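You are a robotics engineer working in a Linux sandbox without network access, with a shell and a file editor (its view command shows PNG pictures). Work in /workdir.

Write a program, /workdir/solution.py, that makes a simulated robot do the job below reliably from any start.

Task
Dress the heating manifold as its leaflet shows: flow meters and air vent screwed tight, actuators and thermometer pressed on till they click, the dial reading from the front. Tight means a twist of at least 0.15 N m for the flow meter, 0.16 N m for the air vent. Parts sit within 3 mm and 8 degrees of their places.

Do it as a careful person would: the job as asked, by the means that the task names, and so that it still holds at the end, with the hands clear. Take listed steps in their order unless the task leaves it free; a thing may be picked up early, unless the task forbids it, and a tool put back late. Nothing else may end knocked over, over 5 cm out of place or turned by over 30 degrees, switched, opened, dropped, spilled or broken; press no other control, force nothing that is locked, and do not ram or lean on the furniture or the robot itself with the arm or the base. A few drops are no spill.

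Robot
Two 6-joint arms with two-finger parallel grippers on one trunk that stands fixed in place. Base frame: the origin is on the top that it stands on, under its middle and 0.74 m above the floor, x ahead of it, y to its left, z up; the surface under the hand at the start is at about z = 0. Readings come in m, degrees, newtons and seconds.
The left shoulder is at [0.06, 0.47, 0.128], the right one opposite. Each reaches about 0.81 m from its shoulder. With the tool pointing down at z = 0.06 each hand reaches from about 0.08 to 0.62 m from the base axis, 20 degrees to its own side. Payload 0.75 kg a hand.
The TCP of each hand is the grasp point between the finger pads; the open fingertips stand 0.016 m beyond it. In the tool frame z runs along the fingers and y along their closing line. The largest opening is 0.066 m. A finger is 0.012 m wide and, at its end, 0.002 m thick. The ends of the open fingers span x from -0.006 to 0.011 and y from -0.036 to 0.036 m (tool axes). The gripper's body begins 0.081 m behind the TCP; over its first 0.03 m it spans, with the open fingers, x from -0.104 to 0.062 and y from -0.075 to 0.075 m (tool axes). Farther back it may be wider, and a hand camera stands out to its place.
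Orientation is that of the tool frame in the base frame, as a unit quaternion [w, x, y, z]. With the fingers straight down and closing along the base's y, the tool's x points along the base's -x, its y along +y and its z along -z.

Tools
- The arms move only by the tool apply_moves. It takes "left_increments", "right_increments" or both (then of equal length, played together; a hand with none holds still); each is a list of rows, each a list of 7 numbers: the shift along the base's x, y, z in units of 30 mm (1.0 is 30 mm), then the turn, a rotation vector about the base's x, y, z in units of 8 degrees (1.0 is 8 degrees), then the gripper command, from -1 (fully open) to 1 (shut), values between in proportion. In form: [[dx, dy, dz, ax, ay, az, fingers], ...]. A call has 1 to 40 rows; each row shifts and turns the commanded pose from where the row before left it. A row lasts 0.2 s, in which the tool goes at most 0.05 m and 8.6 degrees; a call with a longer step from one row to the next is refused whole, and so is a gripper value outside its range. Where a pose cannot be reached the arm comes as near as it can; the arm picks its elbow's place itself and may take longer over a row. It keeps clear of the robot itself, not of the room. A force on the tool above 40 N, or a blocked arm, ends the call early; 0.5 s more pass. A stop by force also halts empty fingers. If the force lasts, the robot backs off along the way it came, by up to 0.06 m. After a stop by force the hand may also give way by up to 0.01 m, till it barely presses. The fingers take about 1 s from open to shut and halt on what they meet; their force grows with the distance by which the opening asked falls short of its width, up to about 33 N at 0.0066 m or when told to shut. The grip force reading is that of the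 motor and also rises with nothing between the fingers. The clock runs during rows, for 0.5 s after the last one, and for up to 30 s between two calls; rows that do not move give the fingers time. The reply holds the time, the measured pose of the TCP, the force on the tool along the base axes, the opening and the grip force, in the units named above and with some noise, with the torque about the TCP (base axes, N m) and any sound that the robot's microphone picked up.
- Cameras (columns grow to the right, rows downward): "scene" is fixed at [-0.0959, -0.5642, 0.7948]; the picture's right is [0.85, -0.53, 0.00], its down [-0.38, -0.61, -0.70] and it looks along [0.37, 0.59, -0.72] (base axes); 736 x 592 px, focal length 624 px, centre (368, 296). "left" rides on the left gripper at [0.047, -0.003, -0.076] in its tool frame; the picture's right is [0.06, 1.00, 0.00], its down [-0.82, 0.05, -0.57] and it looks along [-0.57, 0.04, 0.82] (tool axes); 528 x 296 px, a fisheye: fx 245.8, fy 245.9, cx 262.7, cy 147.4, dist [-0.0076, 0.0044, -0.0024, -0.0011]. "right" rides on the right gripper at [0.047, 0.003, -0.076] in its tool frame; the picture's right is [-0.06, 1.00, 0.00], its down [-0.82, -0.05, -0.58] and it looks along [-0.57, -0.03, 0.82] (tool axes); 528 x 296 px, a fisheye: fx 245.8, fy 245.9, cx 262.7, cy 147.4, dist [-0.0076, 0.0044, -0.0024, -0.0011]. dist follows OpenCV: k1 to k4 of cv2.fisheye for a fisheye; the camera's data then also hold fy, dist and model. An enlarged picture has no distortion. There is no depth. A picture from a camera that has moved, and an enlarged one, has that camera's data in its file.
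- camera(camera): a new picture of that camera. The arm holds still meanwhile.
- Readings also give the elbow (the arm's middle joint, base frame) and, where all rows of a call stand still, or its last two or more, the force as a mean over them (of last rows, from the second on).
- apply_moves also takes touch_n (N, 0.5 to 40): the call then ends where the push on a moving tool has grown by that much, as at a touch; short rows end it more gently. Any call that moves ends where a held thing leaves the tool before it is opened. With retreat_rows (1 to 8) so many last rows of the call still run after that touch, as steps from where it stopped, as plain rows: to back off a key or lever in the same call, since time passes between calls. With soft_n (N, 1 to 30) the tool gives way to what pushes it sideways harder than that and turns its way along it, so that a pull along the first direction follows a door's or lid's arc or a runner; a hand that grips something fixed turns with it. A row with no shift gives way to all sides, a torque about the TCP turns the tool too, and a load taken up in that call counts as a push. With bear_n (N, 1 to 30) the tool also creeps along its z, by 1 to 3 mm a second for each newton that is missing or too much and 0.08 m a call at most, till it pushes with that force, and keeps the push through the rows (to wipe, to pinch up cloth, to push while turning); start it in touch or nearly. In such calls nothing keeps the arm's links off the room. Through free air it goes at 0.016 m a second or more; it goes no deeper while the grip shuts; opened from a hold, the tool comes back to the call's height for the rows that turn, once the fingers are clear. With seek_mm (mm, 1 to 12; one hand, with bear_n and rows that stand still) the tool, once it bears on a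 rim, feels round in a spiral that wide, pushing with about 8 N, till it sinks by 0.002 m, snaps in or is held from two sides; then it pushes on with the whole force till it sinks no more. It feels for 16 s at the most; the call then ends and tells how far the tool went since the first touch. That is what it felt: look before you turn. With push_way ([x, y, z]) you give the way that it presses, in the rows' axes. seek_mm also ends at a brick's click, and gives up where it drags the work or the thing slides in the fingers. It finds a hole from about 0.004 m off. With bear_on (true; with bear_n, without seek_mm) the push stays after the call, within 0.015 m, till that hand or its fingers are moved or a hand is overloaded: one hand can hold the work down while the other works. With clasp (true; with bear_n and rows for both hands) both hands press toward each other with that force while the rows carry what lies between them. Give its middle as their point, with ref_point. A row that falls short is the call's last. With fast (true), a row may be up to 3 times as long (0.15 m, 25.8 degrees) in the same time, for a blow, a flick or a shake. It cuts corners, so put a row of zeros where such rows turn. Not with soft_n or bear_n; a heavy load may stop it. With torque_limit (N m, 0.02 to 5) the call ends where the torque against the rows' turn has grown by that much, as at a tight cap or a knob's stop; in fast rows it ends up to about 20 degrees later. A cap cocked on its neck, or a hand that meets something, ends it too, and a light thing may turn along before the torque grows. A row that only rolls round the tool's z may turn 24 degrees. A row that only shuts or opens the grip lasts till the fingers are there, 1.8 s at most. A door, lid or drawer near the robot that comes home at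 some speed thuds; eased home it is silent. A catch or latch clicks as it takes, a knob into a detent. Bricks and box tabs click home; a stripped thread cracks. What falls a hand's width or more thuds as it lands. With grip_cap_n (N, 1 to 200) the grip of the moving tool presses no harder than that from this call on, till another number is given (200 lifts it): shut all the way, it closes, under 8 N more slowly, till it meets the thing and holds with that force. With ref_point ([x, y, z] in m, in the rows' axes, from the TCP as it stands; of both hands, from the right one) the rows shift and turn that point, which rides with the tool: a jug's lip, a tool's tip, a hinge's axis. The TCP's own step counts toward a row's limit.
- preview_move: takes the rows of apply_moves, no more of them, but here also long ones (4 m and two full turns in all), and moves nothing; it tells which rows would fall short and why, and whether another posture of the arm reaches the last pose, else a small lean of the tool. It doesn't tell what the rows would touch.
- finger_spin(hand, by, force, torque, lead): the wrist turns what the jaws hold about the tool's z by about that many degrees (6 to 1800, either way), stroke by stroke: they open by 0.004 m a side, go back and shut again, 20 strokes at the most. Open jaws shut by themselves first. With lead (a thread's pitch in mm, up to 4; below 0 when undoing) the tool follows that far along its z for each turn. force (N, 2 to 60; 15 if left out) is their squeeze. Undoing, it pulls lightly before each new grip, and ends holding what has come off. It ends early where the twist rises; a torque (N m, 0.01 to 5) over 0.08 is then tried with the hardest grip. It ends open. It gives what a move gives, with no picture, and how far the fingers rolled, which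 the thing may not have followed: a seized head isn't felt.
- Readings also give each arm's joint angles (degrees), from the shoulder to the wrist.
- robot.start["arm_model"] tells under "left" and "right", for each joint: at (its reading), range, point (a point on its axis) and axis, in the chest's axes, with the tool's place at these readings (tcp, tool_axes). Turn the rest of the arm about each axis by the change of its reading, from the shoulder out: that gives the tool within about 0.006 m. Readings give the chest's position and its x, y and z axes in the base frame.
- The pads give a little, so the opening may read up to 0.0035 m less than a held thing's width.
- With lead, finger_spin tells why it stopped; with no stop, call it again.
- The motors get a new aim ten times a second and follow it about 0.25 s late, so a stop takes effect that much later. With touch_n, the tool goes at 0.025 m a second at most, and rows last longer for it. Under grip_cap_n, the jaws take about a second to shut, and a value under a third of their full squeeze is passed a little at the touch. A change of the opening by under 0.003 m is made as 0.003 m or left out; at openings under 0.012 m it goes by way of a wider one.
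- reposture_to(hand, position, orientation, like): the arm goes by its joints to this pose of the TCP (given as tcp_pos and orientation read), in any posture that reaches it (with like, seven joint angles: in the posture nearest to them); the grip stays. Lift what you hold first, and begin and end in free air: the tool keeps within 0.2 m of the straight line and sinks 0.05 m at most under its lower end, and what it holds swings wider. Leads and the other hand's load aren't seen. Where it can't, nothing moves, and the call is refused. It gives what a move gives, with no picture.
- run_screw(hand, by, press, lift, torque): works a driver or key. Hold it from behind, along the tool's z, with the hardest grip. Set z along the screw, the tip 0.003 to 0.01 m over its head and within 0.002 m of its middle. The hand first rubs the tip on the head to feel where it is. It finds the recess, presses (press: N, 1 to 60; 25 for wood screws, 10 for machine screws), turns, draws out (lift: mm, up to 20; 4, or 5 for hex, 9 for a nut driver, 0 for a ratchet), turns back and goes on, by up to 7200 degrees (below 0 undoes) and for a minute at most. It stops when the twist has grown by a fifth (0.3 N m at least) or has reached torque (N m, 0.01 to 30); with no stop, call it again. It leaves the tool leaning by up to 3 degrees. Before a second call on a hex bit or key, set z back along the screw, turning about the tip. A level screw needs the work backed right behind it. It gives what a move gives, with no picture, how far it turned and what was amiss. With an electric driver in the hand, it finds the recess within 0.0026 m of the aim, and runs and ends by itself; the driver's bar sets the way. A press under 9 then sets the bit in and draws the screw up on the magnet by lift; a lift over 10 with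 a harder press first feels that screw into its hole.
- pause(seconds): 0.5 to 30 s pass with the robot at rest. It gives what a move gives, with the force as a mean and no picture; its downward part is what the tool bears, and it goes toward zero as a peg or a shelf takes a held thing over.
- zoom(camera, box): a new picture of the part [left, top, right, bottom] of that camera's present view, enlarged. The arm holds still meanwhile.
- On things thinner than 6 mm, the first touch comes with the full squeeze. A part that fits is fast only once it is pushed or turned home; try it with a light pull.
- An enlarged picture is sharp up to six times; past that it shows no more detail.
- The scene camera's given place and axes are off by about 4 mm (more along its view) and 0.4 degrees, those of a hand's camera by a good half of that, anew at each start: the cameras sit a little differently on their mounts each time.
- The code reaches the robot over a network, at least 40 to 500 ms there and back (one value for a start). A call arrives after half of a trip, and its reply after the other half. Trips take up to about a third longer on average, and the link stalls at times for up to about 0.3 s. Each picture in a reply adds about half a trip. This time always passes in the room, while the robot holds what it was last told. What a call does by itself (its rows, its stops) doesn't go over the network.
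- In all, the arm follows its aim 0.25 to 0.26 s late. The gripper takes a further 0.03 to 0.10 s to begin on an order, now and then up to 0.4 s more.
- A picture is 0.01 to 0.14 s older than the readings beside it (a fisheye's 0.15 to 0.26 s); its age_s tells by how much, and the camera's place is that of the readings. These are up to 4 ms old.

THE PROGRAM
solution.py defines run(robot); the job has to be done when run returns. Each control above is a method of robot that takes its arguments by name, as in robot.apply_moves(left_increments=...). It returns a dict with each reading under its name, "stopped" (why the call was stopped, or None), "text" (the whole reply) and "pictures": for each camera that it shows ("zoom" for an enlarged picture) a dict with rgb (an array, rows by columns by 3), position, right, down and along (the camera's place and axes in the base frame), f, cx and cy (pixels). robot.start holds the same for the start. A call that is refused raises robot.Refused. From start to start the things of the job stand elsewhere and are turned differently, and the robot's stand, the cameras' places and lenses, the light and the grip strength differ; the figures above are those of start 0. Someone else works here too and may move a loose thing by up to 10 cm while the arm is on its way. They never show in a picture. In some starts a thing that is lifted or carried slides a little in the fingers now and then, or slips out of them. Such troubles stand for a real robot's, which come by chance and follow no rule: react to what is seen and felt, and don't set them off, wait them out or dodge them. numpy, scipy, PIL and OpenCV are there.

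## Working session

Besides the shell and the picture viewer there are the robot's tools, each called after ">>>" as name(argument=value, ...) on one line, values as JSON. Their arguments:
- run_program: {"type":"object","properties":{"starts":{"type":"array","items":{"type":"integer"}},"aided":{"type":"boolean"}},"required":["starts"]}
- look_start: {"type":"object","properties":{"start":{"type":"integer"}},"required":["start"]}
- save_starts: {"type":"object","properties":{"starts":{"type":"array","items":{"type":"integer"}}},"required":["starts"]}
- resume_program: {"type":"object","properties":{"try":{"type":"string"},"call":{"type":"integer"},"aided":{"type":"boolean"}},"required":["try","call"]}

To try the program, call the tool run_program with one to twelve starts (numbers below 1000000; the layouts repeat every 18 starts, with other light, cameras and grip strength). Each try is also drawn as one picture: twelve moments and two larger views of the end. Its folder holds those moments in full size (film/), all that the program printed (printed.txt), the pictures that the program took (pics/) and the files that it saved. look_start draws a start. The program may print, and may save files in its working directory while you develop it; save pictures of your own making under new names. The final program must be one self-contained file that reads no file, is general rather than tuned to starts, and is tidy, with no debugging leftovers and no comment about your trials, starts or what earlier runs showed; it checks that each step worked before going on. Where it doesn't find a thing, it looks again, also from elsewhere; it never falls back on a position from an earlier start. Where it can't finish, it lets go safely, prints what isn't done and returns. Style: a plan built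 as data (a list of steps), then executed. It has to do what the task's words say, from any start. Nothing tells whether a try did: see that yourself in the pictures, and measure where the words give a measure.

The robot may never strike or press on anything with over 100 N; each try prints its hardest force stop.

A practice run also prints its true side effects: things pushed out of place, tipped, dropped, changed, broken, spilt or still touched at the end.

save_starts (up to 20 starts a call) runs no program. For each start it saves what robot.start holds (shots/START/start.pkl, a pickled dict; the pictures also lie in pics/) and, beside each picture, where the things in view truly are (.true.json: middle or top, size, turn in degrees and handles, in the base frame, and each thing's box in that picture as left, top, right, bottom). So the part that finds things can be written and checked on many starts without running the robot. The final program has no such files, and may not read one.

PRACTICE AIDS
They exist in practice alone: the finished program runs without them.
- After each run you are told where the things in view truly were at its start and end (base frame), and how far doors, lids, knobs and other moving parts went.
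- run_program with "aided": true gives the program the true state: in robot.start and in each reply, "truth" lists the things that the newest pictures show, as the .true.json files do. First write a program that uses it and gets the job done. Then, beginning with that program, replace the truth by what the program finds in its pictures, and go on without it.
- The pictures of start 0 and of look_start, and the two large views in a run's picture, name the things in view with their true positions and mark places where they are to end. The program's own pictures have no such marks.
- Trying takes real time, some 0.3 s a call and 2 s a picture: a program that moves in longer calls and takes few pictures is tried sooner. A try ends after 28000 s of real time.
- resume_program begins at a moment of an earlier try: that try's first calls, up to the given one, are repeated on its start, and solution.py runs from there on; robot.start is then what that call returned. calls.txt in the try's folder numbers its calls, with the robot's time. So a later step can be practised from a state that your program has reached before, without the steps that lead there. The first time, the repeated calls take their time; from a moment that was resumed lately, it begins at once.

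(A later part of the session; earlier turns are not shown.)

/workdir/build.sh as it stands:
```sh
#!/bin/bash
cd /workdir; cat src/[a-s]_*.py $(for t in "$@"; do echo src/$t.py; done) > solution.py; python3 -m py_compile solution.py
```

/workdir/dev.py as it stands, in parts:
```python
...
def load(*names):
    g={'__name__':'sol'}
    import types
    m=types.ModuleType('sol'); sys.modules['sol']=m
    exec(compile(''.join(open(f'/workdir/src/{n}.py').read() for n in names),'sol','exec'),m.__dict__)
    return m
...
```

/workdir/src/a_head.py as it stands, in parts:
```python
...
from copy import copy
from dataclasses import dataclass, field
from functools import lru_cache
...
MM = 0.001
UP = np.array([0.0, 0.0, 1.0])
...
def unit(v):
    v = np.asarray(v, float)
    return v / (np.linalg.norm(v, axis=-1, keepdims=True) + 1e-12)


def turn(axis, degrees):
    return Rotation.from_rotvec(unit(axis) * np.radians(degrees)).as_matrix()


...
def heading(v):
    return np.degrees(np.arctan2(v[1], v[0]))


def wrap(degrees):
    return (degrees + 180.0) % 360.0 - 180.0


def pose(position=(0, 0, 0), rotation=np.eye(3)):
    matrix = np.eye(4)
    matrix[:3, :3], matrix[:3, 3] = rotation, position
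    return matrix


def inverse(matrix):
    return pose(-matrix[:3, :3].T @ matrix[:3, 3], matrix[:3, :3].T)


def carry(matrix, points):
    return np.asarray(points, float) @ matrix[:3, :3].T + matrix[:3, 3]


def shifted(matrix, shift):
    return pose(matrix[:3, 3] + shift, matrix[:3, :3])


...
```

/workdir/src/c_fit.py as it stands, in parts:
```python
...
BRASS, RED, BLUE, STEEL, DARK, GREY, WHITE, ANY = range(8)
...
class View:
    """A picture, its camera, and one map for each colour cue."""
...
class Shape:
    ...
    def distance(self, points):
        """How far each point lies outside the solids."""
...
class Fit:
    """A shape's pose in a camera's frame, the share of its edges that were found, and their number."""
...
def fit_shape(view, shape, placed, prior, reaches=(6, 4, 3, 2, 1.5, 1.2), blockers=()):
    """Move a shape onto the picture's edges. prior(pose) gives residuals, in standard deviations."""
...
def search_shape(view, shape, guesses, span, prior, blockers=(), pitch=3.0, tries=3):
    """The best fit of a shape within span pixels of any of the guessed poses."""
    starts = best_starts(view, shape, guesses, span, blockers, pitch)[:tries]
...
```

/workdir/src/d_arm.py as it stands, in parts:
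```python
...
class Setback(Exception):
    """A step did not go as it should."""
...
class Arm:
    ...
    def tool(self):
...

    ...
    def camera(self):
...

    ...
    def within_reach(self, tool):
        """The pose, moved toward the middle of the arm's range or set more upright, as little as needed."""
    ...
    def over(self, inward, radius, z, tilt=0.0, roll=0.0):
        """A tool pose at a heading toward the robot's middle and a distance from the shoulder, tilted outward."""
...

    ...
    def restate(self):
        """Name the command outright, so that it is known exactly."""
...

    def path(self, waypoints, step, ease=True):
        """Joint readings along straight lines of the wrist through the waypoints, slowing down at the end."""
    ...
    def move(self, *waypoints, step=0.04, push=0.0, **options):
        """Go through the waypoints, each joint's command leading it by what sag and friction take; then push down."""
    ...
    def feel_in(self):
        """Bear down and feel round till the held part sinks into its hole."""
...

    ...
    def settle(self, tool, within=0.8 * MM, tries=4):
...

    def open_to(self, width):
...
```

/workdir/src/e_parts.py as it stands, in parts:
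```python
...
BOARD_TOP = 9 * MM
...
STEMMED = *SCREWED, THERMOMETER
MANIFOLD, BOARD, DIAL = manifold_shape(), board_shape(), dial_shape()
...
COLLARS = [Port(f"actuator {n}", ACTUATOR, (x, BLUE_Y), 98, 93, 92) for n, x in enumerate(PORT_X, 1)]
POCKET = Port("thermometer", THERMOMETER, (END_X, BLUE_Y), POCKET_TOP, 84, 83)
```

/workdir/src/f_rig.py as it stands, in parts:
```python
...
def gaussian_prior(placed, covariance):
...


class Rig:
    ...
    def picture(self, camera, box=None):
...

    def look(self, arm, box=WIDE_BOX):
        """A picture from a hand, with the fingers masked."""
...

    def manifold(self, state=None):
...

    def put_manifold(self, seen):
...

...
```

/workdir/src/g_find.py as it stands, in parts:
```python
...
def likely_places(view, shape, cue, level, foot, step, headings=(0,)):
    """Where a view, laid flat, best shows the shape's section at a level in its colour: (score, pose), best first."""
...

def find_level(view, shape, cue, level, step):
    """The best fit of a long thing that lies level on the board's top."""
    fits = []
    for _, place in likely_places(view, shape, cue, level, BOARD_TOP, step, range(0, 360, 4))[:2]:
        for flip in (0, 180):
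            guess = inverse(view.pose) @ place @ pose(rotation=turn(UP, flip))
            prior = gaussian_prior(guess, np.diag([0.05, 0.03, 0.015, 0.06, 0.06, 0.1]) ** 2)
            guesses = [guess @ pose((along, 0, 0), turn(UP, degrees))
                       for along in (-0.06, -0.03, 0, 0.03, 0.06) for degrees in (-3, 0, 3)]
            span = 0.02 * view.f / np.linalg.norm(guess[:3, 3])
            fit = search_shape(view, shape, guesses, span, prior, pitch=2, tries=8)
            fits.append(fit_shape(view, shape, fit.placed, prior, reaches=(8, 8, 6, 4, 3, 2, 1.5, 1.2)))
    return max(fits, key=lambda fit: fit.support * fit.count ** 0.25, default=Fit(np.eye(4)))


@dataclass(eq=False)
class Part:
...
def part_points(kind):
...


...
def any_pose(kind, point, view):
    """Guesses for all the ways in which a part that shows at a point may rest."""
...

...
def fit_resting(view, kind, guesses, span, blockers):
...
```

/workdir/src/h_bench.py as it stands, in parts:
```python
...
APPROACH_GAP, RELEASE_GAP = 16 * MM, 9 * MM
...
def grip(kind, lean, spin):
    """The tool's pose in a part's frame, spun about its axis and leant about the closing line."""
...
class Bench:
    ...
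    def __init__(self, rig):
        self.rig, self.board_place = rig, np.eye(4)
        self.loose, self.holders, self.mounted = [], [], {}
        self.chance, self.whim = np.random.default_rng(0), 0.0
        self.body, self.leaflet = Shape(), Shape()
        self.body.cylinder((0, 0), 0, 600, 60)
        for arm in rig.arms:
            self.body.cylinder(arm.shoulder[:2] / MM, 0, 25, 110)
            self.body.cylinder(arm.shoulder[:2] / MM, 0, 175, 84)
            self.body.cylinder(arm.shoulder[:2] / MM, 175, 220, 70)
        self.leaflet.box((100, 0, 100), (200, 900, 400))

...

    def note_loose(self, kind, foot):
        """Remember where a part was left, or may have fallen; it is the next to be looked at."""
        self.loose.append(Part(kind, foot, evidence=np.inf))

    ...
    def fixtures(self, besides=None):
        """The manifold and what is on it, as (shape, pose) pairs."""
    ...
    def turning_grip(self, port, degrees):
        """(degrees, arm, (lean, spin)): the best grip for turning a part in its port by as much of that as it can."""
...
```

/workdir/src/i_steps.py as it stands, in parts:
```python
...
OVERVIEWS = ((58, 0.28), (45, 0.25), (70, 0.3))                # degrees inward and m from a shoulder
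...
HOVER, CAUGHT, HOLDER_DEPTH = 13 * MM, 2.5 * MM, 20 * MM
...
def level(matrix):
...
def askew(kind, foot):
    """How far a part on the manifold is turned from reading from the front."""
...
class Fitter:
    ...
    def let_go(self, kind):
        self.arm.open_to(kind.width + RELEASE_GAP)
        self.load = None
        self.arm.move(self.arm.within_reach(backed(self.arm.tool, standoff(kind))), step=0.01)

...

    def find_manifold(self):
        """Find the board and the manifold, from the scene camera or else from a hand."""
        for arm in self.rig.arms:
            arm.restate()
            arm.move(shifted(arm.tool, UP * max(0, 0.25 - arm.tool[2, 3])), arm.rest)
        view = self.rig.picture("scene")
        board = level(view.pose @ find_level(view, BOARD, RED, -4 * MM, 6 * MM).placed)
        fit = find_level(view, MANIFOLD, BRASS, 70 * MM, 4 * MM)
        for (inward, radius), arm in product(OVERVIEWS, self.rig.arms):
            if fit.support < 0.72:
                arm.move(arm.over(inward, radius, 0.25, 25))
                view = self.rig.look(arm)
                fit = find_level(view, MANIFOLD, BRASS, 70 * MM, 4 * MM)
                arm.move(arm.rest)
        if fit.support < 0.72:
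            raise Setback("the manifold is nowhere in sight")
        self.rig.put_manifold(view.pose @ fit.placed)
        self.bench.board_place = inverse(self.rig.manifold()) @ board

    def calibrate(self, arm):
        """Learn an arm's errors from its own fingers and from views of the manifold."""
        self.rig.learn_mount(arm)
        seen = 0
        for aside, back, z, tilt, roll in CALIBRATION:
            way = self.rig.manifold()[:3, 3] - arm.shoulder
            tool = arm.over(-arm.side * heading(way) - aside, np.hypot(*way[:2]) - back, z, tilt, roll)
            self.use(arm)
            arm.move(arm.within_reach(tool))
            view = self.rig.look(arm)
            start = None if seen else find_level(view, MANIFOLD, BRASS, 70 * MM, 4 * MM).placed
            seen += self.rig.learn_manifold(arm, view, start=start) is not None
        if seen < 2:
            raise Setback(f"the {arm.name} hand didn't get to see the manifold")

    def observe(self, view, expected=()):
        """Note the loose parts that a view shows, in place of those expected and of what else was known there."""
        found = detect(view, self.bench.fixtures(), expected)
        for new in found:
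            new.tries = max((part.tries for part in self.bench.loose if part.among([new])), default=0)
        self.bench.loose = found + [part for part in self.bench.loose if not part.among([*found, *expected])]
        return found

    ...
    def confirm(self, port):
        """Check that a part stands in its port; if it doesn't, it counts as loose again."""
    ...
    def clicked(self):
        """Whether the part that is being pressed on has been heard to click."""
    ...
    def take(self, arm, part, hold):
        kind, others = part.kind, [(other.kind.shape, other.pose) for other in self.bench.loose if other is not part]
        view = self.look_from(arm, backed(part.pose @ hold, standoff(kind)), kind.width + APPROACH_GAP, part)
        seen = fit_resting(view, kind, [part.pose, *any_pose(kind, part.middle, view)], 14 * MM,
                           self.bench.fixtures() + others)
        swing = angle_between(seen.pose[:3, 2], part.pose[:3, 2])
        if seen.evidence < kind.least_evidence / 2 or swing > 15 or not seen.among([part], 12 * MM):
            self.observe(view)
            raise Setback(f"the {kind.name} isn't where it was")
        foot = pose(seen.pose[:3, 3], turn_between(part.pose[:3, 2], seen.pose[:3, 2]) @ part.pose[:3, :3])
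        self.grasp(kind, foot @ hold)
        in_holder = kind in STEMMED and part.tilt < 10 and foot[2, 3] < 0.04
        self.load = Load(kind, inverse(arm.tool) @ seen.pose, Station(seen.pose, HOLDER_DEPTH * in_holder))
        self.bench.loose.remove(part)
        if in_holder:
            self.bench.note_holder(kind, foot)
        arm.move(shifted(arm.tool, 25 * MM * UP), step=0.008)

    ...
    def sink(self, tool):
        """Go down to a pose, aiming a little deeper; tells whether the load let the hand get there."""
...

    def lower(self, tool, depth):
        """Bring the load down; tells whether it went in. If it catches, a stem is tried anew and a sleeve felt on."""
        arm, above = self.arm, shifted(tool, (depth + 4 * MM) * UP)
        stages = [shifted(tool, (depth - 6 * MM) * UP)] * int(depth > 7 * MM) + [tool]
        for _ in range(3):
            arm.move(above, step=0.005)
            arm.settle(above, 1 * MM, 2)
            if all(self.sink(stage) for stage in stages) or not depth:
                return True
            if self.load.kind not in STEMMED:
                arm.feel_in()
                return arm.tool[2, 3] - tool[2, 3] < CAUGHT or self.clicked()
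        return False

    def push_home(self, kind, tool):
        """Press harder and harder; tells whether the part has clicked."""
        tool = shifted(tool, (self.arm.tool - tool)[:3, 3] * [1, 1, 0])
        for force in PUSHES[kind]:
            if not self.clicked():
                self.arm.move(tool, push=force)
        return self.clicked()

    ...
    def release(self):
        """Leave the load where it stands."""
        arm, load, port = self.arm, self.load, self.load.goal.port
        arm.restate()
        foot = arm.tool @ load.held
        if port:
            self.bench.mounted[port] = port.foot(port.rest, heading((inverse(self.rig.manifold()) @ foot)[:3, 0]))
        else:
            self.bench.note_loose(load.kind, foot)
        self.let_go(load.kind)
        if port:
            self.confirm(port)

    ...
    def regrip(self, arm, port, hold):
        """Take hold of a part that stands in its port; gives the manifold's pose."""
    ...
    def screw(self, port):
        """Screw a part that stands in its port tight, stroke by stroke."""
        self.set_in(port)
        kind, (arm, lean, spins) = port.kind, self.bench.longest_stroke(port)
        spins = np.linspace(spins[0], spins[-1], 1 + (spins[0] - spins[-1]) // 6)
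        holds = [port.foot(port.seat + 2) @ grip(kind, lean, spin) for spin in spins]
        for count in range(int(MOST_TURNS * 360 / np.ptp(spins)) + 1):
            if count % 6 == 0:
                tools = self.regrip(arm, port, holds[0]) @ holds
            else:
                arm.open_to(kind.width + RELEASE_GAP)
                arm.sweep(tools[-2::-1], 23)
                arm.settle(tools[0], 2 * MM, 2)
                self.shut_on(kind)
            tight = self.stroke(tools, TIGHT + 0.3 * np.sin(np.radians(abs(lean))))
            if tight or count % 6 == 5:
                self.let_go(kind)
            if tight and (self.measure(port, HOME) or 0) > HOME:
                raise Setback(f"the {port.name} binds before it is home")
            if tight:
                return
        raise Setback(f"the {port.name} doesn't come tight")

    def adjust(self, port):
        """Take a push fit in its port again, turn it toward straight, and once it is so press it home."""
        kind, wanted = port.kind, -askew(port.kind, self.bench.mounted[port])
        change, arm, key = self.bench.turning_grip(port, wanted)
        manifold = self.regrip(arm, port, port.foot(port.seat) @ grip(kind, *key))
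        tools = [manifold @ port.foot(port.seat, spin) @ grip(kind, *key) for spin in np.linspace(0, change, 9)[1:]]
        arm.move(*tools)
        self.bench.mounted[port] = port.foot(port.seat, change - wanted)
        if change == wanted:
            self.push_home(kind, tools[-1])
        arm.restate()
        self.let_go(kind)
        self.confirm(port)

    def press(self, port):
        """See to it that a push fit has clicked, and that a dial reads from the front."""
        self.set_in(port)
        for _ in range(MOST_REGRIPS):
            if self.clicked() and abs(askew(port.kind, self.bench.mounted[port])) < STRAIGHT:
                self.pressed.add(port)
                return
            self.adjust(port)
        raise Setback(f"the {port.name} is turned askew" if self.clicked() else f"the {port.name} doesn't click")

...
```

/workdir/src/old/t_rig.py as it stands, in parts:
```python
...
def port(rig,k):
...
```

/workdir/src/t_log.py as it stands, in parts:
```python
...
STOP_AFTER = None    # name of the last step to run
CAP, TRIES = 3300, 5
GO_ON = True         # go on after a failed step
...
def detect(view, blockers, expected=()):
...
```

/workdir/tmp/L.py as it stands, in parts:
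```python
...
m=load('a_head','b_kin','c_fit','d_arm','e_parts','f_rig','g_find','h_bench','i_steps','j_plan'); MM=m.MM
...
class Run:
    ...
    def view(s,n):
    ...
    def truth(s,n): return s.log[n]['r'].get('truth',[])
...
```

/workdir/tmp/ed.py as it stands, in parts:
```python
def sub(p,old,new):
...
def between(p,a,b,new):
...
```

```bash
cd /workdir && cat tmp/ed.py && cat tmp/bfind.py && cat tmp/fake.py && cat tmp/st.py && cat tmp/t.sh && ls runs | tail -30
```

```text
def sub(p,old,new):
    p='/workdir/src/'+p+'.py'; s=open(p).read(); assert s.count(old)==1,(p,old,s.count(old)); open(p,'w').write(s.replace(old,new))
def between(p,a,b,new):
    p='/workdir/src/'+p+'.py'; s=open(p).read(); assert s.count(a)==1,(p,a,s.count(a)); i=s.index(a); j=s.index(b,i+1) if b else len(s); open(p,'w').write(s[:i]+new+s[j:])
from L import *
from multiprocessing import Pool
def cases_():
    for s in range(18): yield ('shot',s)
    for d in sorted(glob.glob('/workdir/runs/02[6-9]_start*')+glob.glob('/workdir/runs/03*_start*')): yield ('run',os.path.basename(d))
def get(c):
    if c[0]=='shot':
        st=pickle.load(open(f'/workdir/shots/{c[1]}/start.pkl','rb')); d=json.load(open(f'/workdir/shots/{c[1]}/pics/000_scene.true.json')); d=d['things'] if isinstance(d,dict) else d
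        return m.View(st['pictures']['scene']),d
    R=Run(c[1]); n=[k for k,e in R.log.items() if e['kw'].get('camera')=='scene'][0]; return R.view(n),[t for k in sorted(R.log)[:60] for t in R.truth(k)]
def one(c):
    v,T=get(c); b=[t for t in T if 'board' in t['name']][0]; M=[t for t in T if t['name']=='heating manifold'][0]
    P=m.likely_places(v,m.BOARD,m.RED,-4*MM,m.BOARD_TOP,6*MM,range(0,360,4))[:4]
    f=m.find_level(v,m.BOARD,m.RED,-4*MM,6*MM); B=v.pose@f.placed
    g=m.find_level(v,m.MANIFOLD,m.BRASS,70*MM,4*MM); G=v.pose@g.placed
    return f"{c[1]} board sup {f.support:.2f} n {f.count} err {(B[:2,3]-b['centre'][:2])*1000} {m.wrap(2*(m.heading(B[:3,0])-b['yaw']))/2:.1f} | man {g.support:.2f} {(G[:2,3]-M['centre'][:2])*1000} {m.wrap(m.heading(G[:3,0])-M['yaw']):.1f} | "+' '.join(f"{s:.2f}@{np.linalg.norm(p[:2,3]-b['centre'][:2])*1000:.0f}" for s,p in P)
if __name__=='__main__':
    C=[c for c in cases_() if c[0]=='run']
    for r in Pool(2).imap(one,C): print(r)
"""Kinematic dry run of the plan with truth in place of pictures."""
from logs import *
from multiprocessing import Pool
import io, contextlib, traceback
m=load('a_head','b_kin','c_fit','d_arm','e_parts','f_rig','g_find','h_bench','i_steps','j_plan')
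MM=m.MM
class V: pose=m.pose([0.3,0,0.3])
def things(s):
    T=[]
    for f in glob.glob(f'/workdir/shots/{s}/pics/*.true.json'):
        d=json.load(open(f)); d=d['things'] if isinstance(d,dict) else d
        T+=[t for t in d if not any(u['name']==t['name'] and u['centre']==t['centre'] for u in T)]
    return T
def trial(s):
    seed=s//100; s%=100
    rng=np.random.default_rng(seed); T=things(s); out=[]
    class R: start=pickle.load(open(f'/workdir/shots/{s}/start.pkl','rb')); Refused=KeyError
    F=m.Fitter(R); rig,B=F.rig,F.bench
    M=[t for t in T if t['name']=='heating manifold'][0]; K=[t for t in T if 'board' in t['name']][0]
    rig.state[-3:]=[*M['centre'][:2],M['yaw']]; B.board_place=m.inverse(rig.manifold())@m.pose([*K['centre'][:2],0.009],m.turn(m.UP,K['yaw']))
    for a in rig.arms: a.errors[:6]=rng.normal(0,1,6)*[1,.3,.3,2,1.3,2.5]; a.joints=a.joints_for(a.rest)
    for t in T:
        for k in m.KINDS:
            if t['name']==k.name:
                tow=rng.uniform(0,360)
                if k is m.RING: tow=180 if abs(t['centre'][0]-K['centre'][0])>0.13 else 90
                Rm=m.turn(m.UP,t['yaw']) if t['tilt']<6 else m.turn(m.UP,tow)@m.turn(m.AXIS_Y,t['tilt'])
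                B.loose.append(m.Part(k,m.pose(t['centre'],Rm)@m.pose([0,0,-k.height/2]),1,100))
    if len(B.loose)<11: out.append(f'only {len(B.loose)} parts')
    def move(self,*w,step=0.04,push=0,**o):
        self.joints=self.path(w,step)[-1]; rig.clicks+=push>7; return {'stopped':None}
    m.Arm.sweep=lambda self,t,p,**o:move(self,*t)
    m.Arm.move=move; m.Arm.restate=lambda self:None
    def open_to(self,w): self.width=w; self.fingers=1-2*w/0.066
    m.Arm.open_to=open_to
    F.shut_on=lambda k:setattr(F.arm,'width',k.width); rig.look=lambda a:V
    F.see_load=lambda v:None; F.see_manifold=lambda v:rig.manifold(); F.search=lambda:iter([0])
    def sm(port,v): B.mounted[port][2,3]=port.seat*MM; return 0.0
    F.see_mounted=sm; F.stroke=lambda tools,t:(F.arm.move(*tools),True)[1]
    F.observe=lambda v,e=():list(e); m.fit_resting=lambda v,k,g,s,b:m.Part(k,g[0],1,999)
    pm=F.plan_move
    def plan_move(part,port):
        r=pm(part,port)
        if r is None: out.append(f'{port.name[:4]}{port.name[-1]}:none'); return r
        lean=m.angle_between(r[1][:3,2],-m.UP); to='' if r[3].port else ('>up' if r[3].foot[2,2]>0.9 else '>lay')
        out.append(f'{port.name[:3]}{port.name[-1]}:{r[0].name[0]}{lean:.0f}{to}'); return r
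    F.plan_move=plan_move; ls=B.longest_stroke
    def longest(port): r=ls(port); out.append(f'({r[0].name[0]}{r[1]} {r[2][0]-r[2][-1]})'); return r
    B.longest_stroke=longest; buf=io.StringIO(); t0=time.time()
    with contextlib.redirect_stdout(buf):
        try: und=m.execute(F,m.leaflet(F))
        except Exception: und=[]; print(traceback.format_exc())
    L=buf.getvalue().strip().split('\n')
    return f'{s}: {time.time()-t0:.0f}s '+' '.join(out[:34])+''.join('\n     '+l for l in list(dict.fromkeys(L))[:8] if l)+(f'\n   UNDONE {[u.name for u in und]}' if und else '')
if __name__=='__main__':
    for r in Pool(2).imap(trial,[int(a) for a in sys.argv[1:]] or range(18)): print(r,flush=True)
"""per-step summary of a batch: calls, sim seconds, sinks"""
import re,sys,glob,collections
import numpy as np
K=collections.defaultdict(list); T=collections.defaultdict(list)
for f in sorted(glob.glob(f'/workdir/runs/{sys.argv[1]}_start*/trace.txt')):
    s=f.split('start')[1].split('/')[0]; cur=None; seq=''
    for l in open(f):
        m=re.match(r' *(\d+) +(\d+) +(.*)',l)
        if not m: continue
        n,t,x=int(m[1]),int(m[2]),m[3]
        if x.startswith('=====') and not re.match('===== (done|FAILED)',x): cur=x[6:]; t0=t; seq=''
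        elif x.startswith('====='):
            k=re.sub(r' \d$','',cur); T[k].append((t-t0,int(x.split()[3]),int(x.split()[6])))
            if seq: K[k].append(s+':'+seq)
        elif x.startswith('sink'): z=float(x.split('[')[1].split(']')[0].split()[2]); seq+='.' if 'True' in x else f'x{z:.0f}'
        elif x.startswith('entered') and 'False' in x: seq+='E'
        elif 'since the first touch' in x: seq+='S'
        elif x.startswith('push_home'): seq+='P' if 'True' in x else 'p'
        elif x.startswith('lower') and 'False' in x: seq+='|'
        elif x.startswith('SETBACK'): seq+='!'
for k,v in T.items(): v=np.array(v); print(f'{k:32s} n {len(v)} sim med {np.median(v[:,0]):.0f} max {v[:,0].max()} real {np.median(v[:,1]):.0f} cpu {np.median(v[:,2]):.0f}')
for k,v in K.items(): print(k,' '.join(x[:40] for x in v if re.search('[xESp!]',x)), f'(clean {sum(not re.search("[xESp!]",x) for x in v)})')
#!/bin/bash
awk -v a=$2 -v b=$3 '/^ *[0-9]+ +[0-9]+ /{n=$1} n>=a && n<=b' /workdir/runs/$1/trace.txt | grep -vE "^ *[0-9]+ +[0-9]+ +(survey|park|put|aim|recover|sweep ->|see_load ->)" | sed -E 's/^ *([0-9]+) +[0-9]+ +/\1 /; s/ +/ /g; s/\[ /[/g; s/truetilt/tt/; s/adapter |dial //' | cut -c1-${4:-150}
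025_start17
025_start3
025_start4
025_start7
025_start9
026_start11
027_start0
027_start1
027_start10
027_start13
027_start16
027_start17
027_start3
027_start4
027_start5
027_start6
027_start7
027_start8
028_start20
028_start21
028_start23
028_start24
028_start25
028_start27
028_start28
028_start30
028_start31
028_start33
028_start34
028_start35
```

```bash
cd /workdir/tmp && cat > e1.py <<'EOF'
from ed import *
sub('e_parts','POCKET_TOP, 84, 83)','POCKET_TOP, 88, 83)')
between('g_find','def find_level(','@dataclass(eq=False)','''def find_level(view, shape, cue, level, step, near=None):
    """The best fit of a long thing that lies level on the board's top, near a point if one is given."""
    places = [place for _, place in likely_places(view, shape, cue, level, BOARD_TOP, step, range(0, 360, 4))
              if near is None or np.linalg.norm(place[:3, 3] - near) < 0.25]
    fits = []
    for place, flip in product(places[:2], (0, 180)):
        guess = inverse(view.pose) @ place @ pose(rotation=turn(UP, flip))
        prior = gaussian_prior(guess, np.diag([0.05, 0.03, 0.015, 0.06, 0.06, 0.1]) ** 2)
        guesses = [guess @ pose((along, 0, 0), turn(UP, degrees))
                   for along in (-0.06, -0.03, 0, 0.03, 0.06) for degrees in (-3, 0, 3)]
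        span = 0.02 * view.f / np.linalg.norm(guess[:3, 3])
        fit = search_shape(view, shape, guesses, span, prior, pitch=2, tries=8)
        fits.append(fit_shape(view, shape, fit.placed, prior, reaches=(8, 8, 6, 4, 3, 2, 1.5, 1.2)))
    return max(fits, key=lambda fit: fit.support * fit.count ** 0.25, default=Fit(np.eye(4)))


''')
sub('h_bench','0, 175, 84)','0, 175, 98)')
EOF
python3 e1.py && cd .. && ./build.sh t_log && cd tmp && python3 - <<'EOF'
import json,glob,numpy as np
for s in range(18):
    d=json.load(open(f'/workdir/shots/{s}/pics/000_scene.true.json')); d=d['things'] if isinstance(d,dict) else d
    b=[t for t in d if 'board' in t['name']][0]; M=[t for t in d if t['name']=='heating manifold'][0]
    print(s,b['centre'],round(b['yaw']),M['centre'],round(M['yaw']),np.round(np.array(M['centre'][:2])-b['centre'][:2],3))
EOF
cat L.py logs.py | head -120
```

```text
0 [0.344, -0.005, 0.017] -91 [0.313, 0.009, 0.061] -18 [-0.031  0.014]
1 [0.333, -0.027, 0.017] -91 [0.313, -0.027, 0.061] -91 [-0.02  0.  ]
2 [0.345, -0.005, 0.017] -90 [0.316, 0.041, 0.061] -11 [-0.029  0.046]
3 [0.345, -0.005, 0.017] -90 [0.326, 0.037, 0.061] 0 [-0.019  0.042]
4 [0.341, -0.01, 0.017] -91 [0.321, -0.01, 0.061] -91 [-0.02  0.  ]
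5 [0.342, -0.111, 0.017] -90 [0.322, -0.111, 0.061] -90 [-0.02  0.  ]
6 [0.345, -0.005, 0.017] -90 [0.307, -0.062, 0.061] 10 [-0.038 -0.057]
7 [0.345, -0.005, 0.017] -90 [0.335, -0.02, 0.061] -103 [-0.01  -0.015]
8 [0.34, -0.017, 0.017] -91 [0.32, -0.017, 0.061] -91 [-0.02  0.  ]
9 [0.335, -0.029, 0.017] -90 [0.31, -0.045, 0.061] -171 [-0.025 -0.016]
10 [0.346, -0.118, 0.017] -90 [0.326, -0.118, 0.061] -90 [-0.02  0.  ]
11 [0.335, -0.022, 0.017] -92 [0.318, 0.028, 0.061] -176 [-0.017  0.05 ]
12 [0.345, -0.005, 0.017] -90 [0.325, -0.005, 0.061] -90 [-0.02  0.  ]
13 [0.345, -0.005, 0.017] -90 [0.331, -0.023, 0.061] -178 [-0.014 -0.018]
14 [0.331, -0.017, 0.017] -89 [0.311, -0.017, 0.061] -89 [-0.02  0.  ]
15 [0.331, -0.016, 0.017] -91 [0.311, -0.016, 0.061] -91 [-0.02  0.  ]
16 [0.345, -0.005, 0.017] -90 [0.317, -0.045, 0.061] 10 [-0.028 -0.04 ]
17 [0.345, -0.005, 0.017] -90 [0.325, -0.005, 0.061] -90 [-0.02  0.  ]
import sys; sys.path.insert(0,'/workdir')
from dev import *
np.set_printoptions(suppress=True, precision=1, linewidth=220)
m=load('a_head','b_kin','c_fit','d_arm','e_parts','f_rig','g_find','h_bench','i_steps','j_plan'); MM=m.MM
KN={k.name:k for k in m.KINDS}
class Run:
    def __init__(s,d):
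        s.dir=sorted(glob.glob('/workdir/runs/'+d+'*'))[0]; s.L=pickle.load(open(s.dir+'/log.pkl','rb')); s.log={e['n']:e for e in s.L['log']}
        s.files=sorted([f for f in glob.glob(s.dir+'/pics/*.png') if not os.path.basename(f).startswith('000_')],key=lambda f:int(os.path.basename(f).split('_')[0]))
    def file(s,n):
        ns=[k for k,e in s.log.items() if e['r']['pictures']]; p=list(s.log[n]['r']['pictures'].values())[0]
        c=[(abs(i-ns.index(n)),f) for i,f in enumerate(s.files) if abs(i-ns.index(n))<3 or len(s.files)>len(ns)+3]
        for _,f in sorted(c):
            j=json.load(open(f[:-4]+'.json'))
            if np.allclose(j['position'],p['position'],atol=1e-6) and j['age_s']==p['age_s']: return f
    def view(s,n):
        e=s.log[n]; p=dict(list(e['r']['pictures'].values())[0]); p['rgb']=np.array(Image.open(s.file(n)).convert('RGB')); v=m.View(p); c=e['kw']['camera']
        if c!='scene':
            t=e['state'][c]; v.pose=t['camera']; v.tool=t['tool']; v.arm=c; v.opening=t['width']; m.Fingers(t['width']).hide(v,m.inverse(t['camera'])@t['tool'])
        return v
    def truth(s,n): return s.log[n]['r'].get('truth',[])
    def blockers(s,f): return [(m.MANIFOLD if k=='manifold' else KN[k].shape,w) for k,w in f['blockers']]
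    def drawn(s,n,scale=1):
        v=s.view(n); fits=s.log[n].get('fits',[])
        return draw(v,[(KN[f['kind']].shape,m.inverse(f['eye'])@f['pose'],[(a,m.inverse(f['eye'])@w) for a,w in s.blockers(f)]) for f in fits],scale)
    def moves(s,a,b,arm):
        for n in range(a,b+1):
            e=s.log[n]; t=e['state'][arm]; r=e['r']
            if arm+'_tcp_pos' in r: print(n,r['time_s'],e['call'][:5],len(e['kw'].get(arm+'_increments',[])),'read',np.array(r[arm+'_tcp_pos'])*1000,'tool',t['tool'][:3,3]*1000,'roll %.1f'%t['joints'][5],'F',np.array(r[arm+'_wrist_force']),'tw %.2f w %.1f'%(t['twist'],t['width']*1000),'STOP' if r['stopped'] else '')
if __name__=='__main__':
    R=Run(sys.argv[1]); ns=[int(a) for a in sys.argv[2:]]
    sheet([R.drawn(n) for n in ns],'/workdir/tmp/o.png',min(3,len(ns)),ns)
def crop(v,P,kind,items=(),size=300,mm=45):
    c=m.carry(m.inverse(v.pose),P); p=v.pixel(c); r=mm*MM*v.f/c[2]; im=draw(v,items,3)
    M=np.array([[6*r/size,0,3*(p[0]-r)],[0,6*r/size,3*(p[1]-r)]]); return cv2.warpAffine(im,M,(size,size),flags=cv2.INTER_LINEAR|cv2.WARP_INVERSE_MAP)
def crops(cases,cols=5,size=300,mm=45):
    ims=[];lab=[]
    for d,n,k in cases:
        R=RUNS.setdefault(d,None) or RUNS.__setitem__(d,Run(d)) or RUNS[d]; v=R.view(n); f=[f for f in R.log[n].get('fits',[]) if k in f['kind']]
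        if f:
            f=f[-1]; K=KN[f['kind']]; v.pose=f['eye']; ims.append(crop(v,m.carry(f['pose'],m.UP*K.middle),K,[(K.shape,m.inverse(f['eye'])@f['pose'],[(a,m.inverse(f['eye'])@w) for a,w in R.blockers(f)])],size,mm))
        else:
            t=min([t for t in R.truth(n) if k in t['name']],key=lambda t:np.linalg.norm((t['centre']-v.tool[:3,3])[:2])); ims.append(crop(v,t['centre'],None,[],size,mm))
        lab.append(f'{d[-7:]} {n}')
    sheet(ims,'/workdir/tmp/o.png',cols,lab)
RUNS={}
def cview(c):
    p=dict(c['pic']); p['rgb']=np.array(Image.open(c['file']).convert('RGB')); v=m.View(p); t=c['state']; v.pose=c['f']['eye']; v.tool=t['tool']
    m.Fingers(t['width']).hide(v,m.inverse(t['camera'])@t['tool']); return v
def cblock(c): return [(m.MANIFOLD if k=='manifold' else KN[k].shape,w) for k,w in c['f']['blockers']]
def cases(kind): return [c for c in pickle.load(open('/workdir/tmp/cases.pkl','rb')) if kind in c['kind']]
def thaw(R,n):
    import io
    k=max(x for x in R.L['snaps'] if x<=n); done,data=R.L['snaps'][k]
    d={x.name+"#k":x for x in m.KINDS}; d.update({p.name+"#p":p for p in (*m.BOSSES,m.END_BOSS,*m.VALVES,*m.COLLARS,m.POCKET)})
    d.update({a:v for a,v in vars(m).items() if isinstance(v,type)}); d['robot']=None
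    class U(pickle.Unpickler):
        def persistent_load(s,key): return d[key]
    f=U(io.BytesIO(data)).load()
    for a in f.rig.arms: a.errors=f.rig.state[f.rig.slots[a]]
    return f
def topview(f,extra=(),S=500,title=''):
    xs,ys=np.arange(.66,-.05,-1/S),np.arange(.6,-.6,-1/S); im=np.full((len(xs),len(ys),3),235,np.uint8); g=m.level_grid(xs,ys,0).reshape(-1,3)
    def paint(shape,w,z,col): im.reshape(-1,3)[shape.distance(m.carry(m.inverse(w),g+[0,0,z]))<0]=col
    paint(m.BOARD,f.bench.board,.005,(220,190,140))
    for z,col in((.0137,(190,190,190)),(.03,(120,120,200)),(.07,(200,150,0)),(.11,(200,0,0))):
        for s,w in f.bench.obstacles()+list(extra): paint(s,w,z,col)
    return im
import sys; sys.path.insert(0,'/workdir')
from dev import *
_c={}
def log(d):
    if d not in _c: _c[d]=pickle.load(open(sorted(glob.glob('/workdir/runs/'+d+('' if '_' in d else '*')))[0]+'/log.pkl','rb'))
    return _c[d]
def rgb(d,i): return list(log(d)['log'][i]['r']['pictures'].values())[0]['rgb']
def view(m,d,i):
    e=log(d)['log'][i]; v=m.View(list(e['r']['pictures'].values())[0]); c=e['kw']['camera']
    if c!='scene':
        s=e['state'][c]; v.pose=s['camera']; m.Fingers(s['width']).hide(v,m.inverse(s['camera'])@s['tool'])
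    return v
def tr(d,i):
    return log(d)['log'][i]['r'].get('truth',[])
```

```bash
cd /workdir/tmp && cat > e2.py <<'EOF'
from ed import *
between('i_steps','    def find_manifold(self):','    def calibrate(','''    def find_manifold(self):
        """Find the manifold, from the scene camera or else from a hand, and the board under it."""
        for arm in self.rig.arms:
            arm.restate()
            arm.move(arm.within_reach(shifted(arm.tool, UP * max(0, 0.25 - arm.tool[2, 3]))), arm.rest)
        scene = view = self.rig.picture("scene")
        fit = find_level(view, MANIFOLD, BRASS, 70 * MM, 4 * MM)
        for (inward, radius), arm in product(OVERVIEWS, self.rig.arms):
            if fit.support < 0.72:
                arm.move(arm.over(inward, radius, 0.25, 25))
                view = self.rig.look(arm)
                fit = find_level(view, MANIFOLD, BRASS, 70 * MM, 4 * MM)
                arm.move(arm.rest)
        if fit.support < 0.72:
            raise Setback("the manifold is nowhere in sight")
        self.rig.put_manifold(view.pose @ fit.placed)
        board = find_level(scene, BOARD, RED, -4 * MM, 6 * MM, self.rig.manifold()[:3, 3])
        if board.support < 0.4:
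            raise Setback("the board under the manifold doesn't show")
        self.bench.board_place = inverse(self.rig.manifold()) @ level(scene.pose @ board.placed)

''')
sub('i_steps','''        self.arm.open_to(kind.width + RELEASE_GAP)
        self.load = None
''','''        self.arm.restate()
        self.arm.open_to(kind.width + RELEASE_GAP)
        self.load = None
''')
sub('i_steps','''        arm.restate()
        foot = arm.tool @ load.held
''','''        foot = arm.tool @ load.held
''')
sub('i_steps','''        arm.restate()
        self.let_go(kind)
''','''        self.let_go(kind)
''')
sub('i_steps','''        found = detect(view, self.bench.fixtures(), expected)
''','''        found = [self.bench.grounded(part, view) for part in detect(view, self.bench.fixtures(), expected)]
''')
sub('i_steps','''        seen = fit_resting(view, kind, [part.pose, *any_pose(kind, part.middle, view)], 14 * MM,
                           self.bench.fixtures() + others)
''','''        guesses = [part.pose, *any_pose(kind, part.middle, view)]
        seen = self.bench.grounded(fit_resting(view, kind, guesses, 14 * MM, self.bench.fixtures() + others), view)
''')
sub('h_bench','''    def note_loose(self''','''    def grounded(self, part, view):
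        """A part that seems to reach into the board or the table, drawn out of it toward the camera."""
        points = carry(part.pose, part_points(part.kind))
        over_board = BOARD.distance(carry(inverse(self.board), points * [1, 1, 0] + UP * BOARD_TOP / 2)) < -4 * MM
        sight = view.pose[:3, 3] - part.middle
        depth = max(0, np.max(BOARD_TOP * over_board - points[:, 2]))
        return replace(part, pose=shifted(part.pose, sight * depth / sight[2]))

    def note_loose(self''')
sub('a_head','from dataclasses import dataclass, field','from dataclasses import dataclass, field, replace')
between('i_steps','    def lower(self','    def push_home(','''    def lower(self, tool, depth):
        """Bring the load down; tells whether it went in. A stem that catches is tried nearer, a sleeve felt on."""
        arm, inward = self.arm, unit((self.arm.shoulder - tool[:3, 3]) * [1, 1, 0])
        for aside in (np.zeros(3), *(turn(UP, degrees) @ inward * 1.4 * MM for degrees in (45, -45))):
            above, entering, home = (shifted(tool, aside + height * UP) for height in (depth + 4 * MM, depth - 6 * MM, 0))
            arm.move(above, step=0.005)
            arm.settle(above, 1 * MM, 2)
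            if (depth < 7 * MM or self.sink(entering)) and self.sink(home) or not depth:
                return True
            if self.load.kind not in STEMMED:
                arm.feel_in()
                return arm.tool[2, 3] - tool[2, 3] < CAUGHT or self.clicked()
        return False

''')
between('i_steps','    def adjust(self','    def press(','''    def adjust(self, port):
        """Take a push fit in its port again, turn it toward straight, and once it is so press it home."""
        kind, stands = port.kind, self.bench.mounted[port]
        wanted, height = -askew(kind, stands), np.clip(stands[2, 3] / MM, port.seat, port.rest)
        change, arm, key = self.bench.turning_grip(port, wanted)
        holds = [port.foot(height, spin) @ grip(kind, *key) for spin in np.linspace(0, change, 9)]
        tools = self.regrip(arm, port, holds[0]) @ holds
        arm.move(*tools[1:])
        self.bench.mounted[port] = port.foot(height, change - wanted)
        if change == wanted:
            self.push_home(kind, tools[-1])
        self.let_go(kind)
        self.confirm(port)

''')
EOF
python3 e2.py && cd .. && ./build.sh t_log && cd tmp && cat > bfind.py <<'EOF'
from L import *
from multiprocessing import Pool
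def cases_():
    for s in range(18): yield ('shot',s)
    for d in sorted(glob.glob('/workdir/runs/02[6-9]_start*')+glob.glob('/workdir/runs/03*_start*')): yield ('run',os.path.basename(d))
def get(c):
    if c[0]=='shot':
        st=pickle.load(open(f'/workdir/shots/{c[1]}/start.pkl','rb')); d=json.load(open(f'/workdir/shots/{c[1]}/pics/000_scene.true.json')); d=d['things'] if isinstance(d,dict) else d
        return m.View(st['pictures']['scene']),d
    R=Run(c[1]); n=[k for k,e in R.log.items() if e['kw'].get('camera')=='scene'][0]; return R.view(n),[t for k in sorted(R.log)[:60] for t in R.truth(k)]
def one(c):
    v,T=get(c); b=[t for t in T if 'board' in t['name']][0]; M=[t for t in T if t['name']=='heating manifold'][0]
    f=m.find_level(v,m.BOARD,m.RED,-4*MM,6*MM,np.array([*M['centre'][:2],.009])); B=v.pose@f.placed
    return f"{c[1]} board sup {f.support:.2f} n {f.count} err {(B[:2,3]-b['centre'][:2])*1000} {m.wrap(2*(m.heading(B[:3,0])-b['yaw']))/2:.1f}"
if __name__=='__main__':
    C=[c for c in cases_()]
    for r in Pool(2).imap(one,C): print(r)
EOF
OMP_NUM_THREADS=1 python3 bfind.py
```

```text
0 board sup 0.69 n 290 err [ 2.  15.8] 0.7
1 board sup 0.77 n 290 err [9.3 8.3] 0.3
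2 board sup 0.70 n 290 err [-1.7 20.1] 0.2
3 board sup 0.65 n 290 err [ 7.7 -2.2] -0.1
4 board sup 0.77 n 290 err [11.6  6. ] 0.1
5 board sup 0.77 n 290 err [6.4 9. ] 0.5
6 board sup 0.65 n 290 err [  5.5 -20.3] 0.2
7 board sup 0.86 n 290 err [6.8 3.3] -0.2
8 board sup 0.81 n 290 err [1.  2.2] 0.0
9 board sup 0.63 n 290 err [7.3 0.9] -0.4
10 board sup 0.76 n 290 err [1.2 0.8] -0.1
11 board sup 0.55 n 290 err [1.3 9.1] 0.4
12 board sup 0.78 n 290 err [11.6  6.1] -0.2
13 board sup 0.68 n 290 err [ 4.2 -3.4] 0.0
14 board sup 0.81 n 290 err [ 24.6 -26.5] -0.4
15 board sup 0.80 n 290 err [12.1 -5.6] -0.4
16 board sup 0.57 n 268 err [-2.8  9.9] 0.2
17 board sup 0.81 n 290 err [-1.7  3.4] 0.1
026_start11 board sup 0.87 n 290 err [1.5 8.9] 0.5
027_start0 board sup 0.67 n 290 err [ 2.3 16. ] 0.7
027_start1 board sup 0.79 n 290 err [9.1 8.2] 0.3
027_start10 board sup 0.82 n 290 err [0.9 0.6] -0.1
027_start13 board sup 0.73 n 290 err [ 4.1 -3.8] -0.0
027_start16 board sup 0.69 n 268 err [-2.7 10.3] 0.2
027_start17 board sup 0.80 n 290 err [-1.7  3.4] 0.1
027_start3 board sup 0.64 n 290 err [ 8.1 -2. ] -0.1
027_start4 board sup 0.77 n 290 err [11.1  5.4] 0.1
027_start5 board sup 0.78 n 290 err [6.7 8.7] 0.5
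027_start6 board sup 0.69 n 290 err [  5.3 -20. ] 0.1
027_start7 board sup 0.81 n 290 err [6.3 2.8] -0.2
027_start8 board sup 0.84 n 290 err [0.7 2. ] 0.1
028_start20 board sup 0.72 n 290 err [ 10.7 -10.2] -0.1
028_start21 board sup 0.60 n 290 err [ 0.5 15.2] 0.5
028_start23 board sup 0.60 n 258 err [2.3 1.4] -0.6
028_start24 board sup 0.70 n 290 err [27.6 10.9] 0.1
028_start25 board sup 0.79 n 290 err [21.5 -2.7] 0.4
028_start27 board sup 0.70 n 268 err [-2.1  7.4] -0.4
028_start28 board sup 0.76 n 290 err [-0.7  2.9] -0.1
028_start30 board sup 0.95 n 290 err [ 1.6 -3.6] -0.0
028_start31 board sup 0.66 n 290 err [ 1.7 23. ] 0.1
028_start33 board sup 0.84 n 290 err [14.9 -9.2] -0.3
028_start34 board sup 0.71 n 290 err [-5.2  8.1] -0.2
028_start35 board sup 0.87 n 290 err [ 4.3 -0.5] -0.1
```

```bash
cd /workdir/tmp && time OMP_NUM_THREADS=1 python3 fake.py 2>&1 | cut -c1-330
```

```text
0: 20s flo3:r16 (l0 310) flo2:r16 (l0 310) flo1:r16 (l0 310) airt:r24 (l16 90) ada3:l16 ada2:l8 ada1:l16 act3:l16 act2:l8 act1:l48>up act1:l0 ther:r0
1: 20s flo1:r16 (l0 310) flo2:r8 (r0 310) flo3:r0 (r0 310) airt:r0 (r0 310) ada3:l16 ada2:l0 ada1:l0 act3:l16 act2:l8 act1:l48>up act1:l0 ther:r0
2: 19s flo3:r24 (l0 310) flo2:r24 (l0 310) flo1:r16 (l0 310) airt:r32 (l8 130) ada3:l8 ada2:l16 ada1:l0 act3:l8 act2:l8 act1:l48>up act1:l0 ther:r16
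3: 20s flo3:r24 (l0 310) flo2:r24 (l0 310) flo1:r16 (l0 310) airt:r40 (l0 310) ada3:l8 ada2:l0 ada1:l32 act3:l48>up act3:l16 act2:l48>up act2:l8 act1:l48>up act1:l0 ther:r16
4: 21s flo1:r16 (l0 310) flo2:r8 (r8 110) flo3:r0 (r0 310) airt:r0 (r0 310) ada3:l8 ada2:l0 ada1:l0 act3:l16 act2:l48>up act2:l0 act1:l90>lay act1:l48>up act1:l0 ther:r0
5: 19s flo1:r0 (r0 310) flo2:r0 (r0 310) flo3:r0 (r0 310) airt:r0 (r0 310) ada3:l32 ada2:l16 ada1:l8 act3:l32 act2:l24 act1:l40>up act1:l8 ther:r0
6: 17s flo3:r8 (r8 140) flo2:r0 (l0 310) flo1:r0 (l0 310) airt:r16 (l16 100) ada3:l24 ada2:l24 ada1:l16 act3:l32 act2:l24 act1:l48>up act1:l24 ther:r0
7: 18s flo1:r16 (l8 130) flo2:r8 (r8 140) flo3:r0 (r0 310) airt:r0 (r0 310) ada3:l16 ada2:l0 ada1:l8 act3:l16 act2:l0 act1:l48>up act1:l0 ther:r0
8: 17s flo1:r16 (l0 310) flo2:r8 (r8 130) flo3:r0 (r0 310) airt:r0 (r0 310) ada3:l8 ada2:l0 ada1:l0 act3:l16 act2:l0 act1:l0 ther:r0
9: 17s flo1:r0 (r0 310) flo2:r0 (r0 310) flo3:r0 (r0 310) airt:r0 (r0 310) ada1:l8 ada2:l0 ada3:l0 act1:l8 act2:l8 act3:l48>up act3:l0 ther:r0
10: 19s flo1:r0 (r0 310) flo2:r0 (r0 310) flo3:r0 (r0 310) airt:r0 (r0 310) ada3:r0 ada2:l24 ada1:l8 act3:l40 act2:l40>up act2:l24 act1:l90>lay act1:l48>up act1:l8 ther:r0
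11: 17s flo1:r8 (r8 120) flo2:r0 (r0 310) flo3:r0 (l0 310) airt:r0 (r0 310) ada1:l0 ada2:l0 ada3:l0 act1:l0 act2:l0 act3:l0 ther:r8
12: 18s flo1:r24 (l0 310) flo2:r8 (r16 130) flo3:r0 (r0 310) airt:r0 (r0 310) ada3:l16 ada2:l16 ada1:l8 act3:l16 act2:l0 act1:l48>up act1:l0 ther:r0
13: 19s flo1:r0 (r0 310) flo2:r0 (r0 310) flo3:r0 (r0 310) airt:r0 (r0 310) ada1:l8 ada2:l24 ada3:l0 act1:l48>up act1:l8 act2:l48>up act2:l0 act3:l48>up act3:l0 ther:r0
14: 18s flo1:r16 (l0 310) flo2:r8 (r8 150) flo3:r0 (r0 310) airt:r0 (r0 310) ada3:l8 ada2:l0 ada1:l0 act3:l16 act2:l0 act1:l48>up act1:l0 ther:r0
15: 18s flo1:r16 (l0 310) flo2:r8 (r8 150) flo3:r0 (r0 310) airt:r0 (r0 310) ada3:l16 ada2:l0 ada1:l16 act3:l16 act2:l0 act1:l48>up act1:l0 ther:r0
16: 19s flo3:r8 (l8 150) flo2:r8 (l0 310) flo1:r0 (l0 310) airt:r24 (l16 120) ada3:l24 ada2:r8 ada1:l16 act3:l24 act2:l48>up act2:l24 act1:l48>up act1:l16 ther:r8
17: 19s flo1:r24 (l0 310) flo2:r8 (r16 130) flo3:r0 (r0 310) airt:r0 (r0 310) ada3:l24 ada2:l0 ada1:l24 act3:l48>up act3:l16 act2:l90>lay act2:l48>up act2:l0 act1:l48>up act1:l0 ther:r0
real	2m48.629s
user	5m31.195s
sys	0m0.233s
```

```bash
cd /workdir && sed -i 's/^CAP, TRIES = 3300, 5/CAP, TRIES = 5000, 5/' src/t_log.py && ./build.sh t_log
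```

```text
(no output)
```

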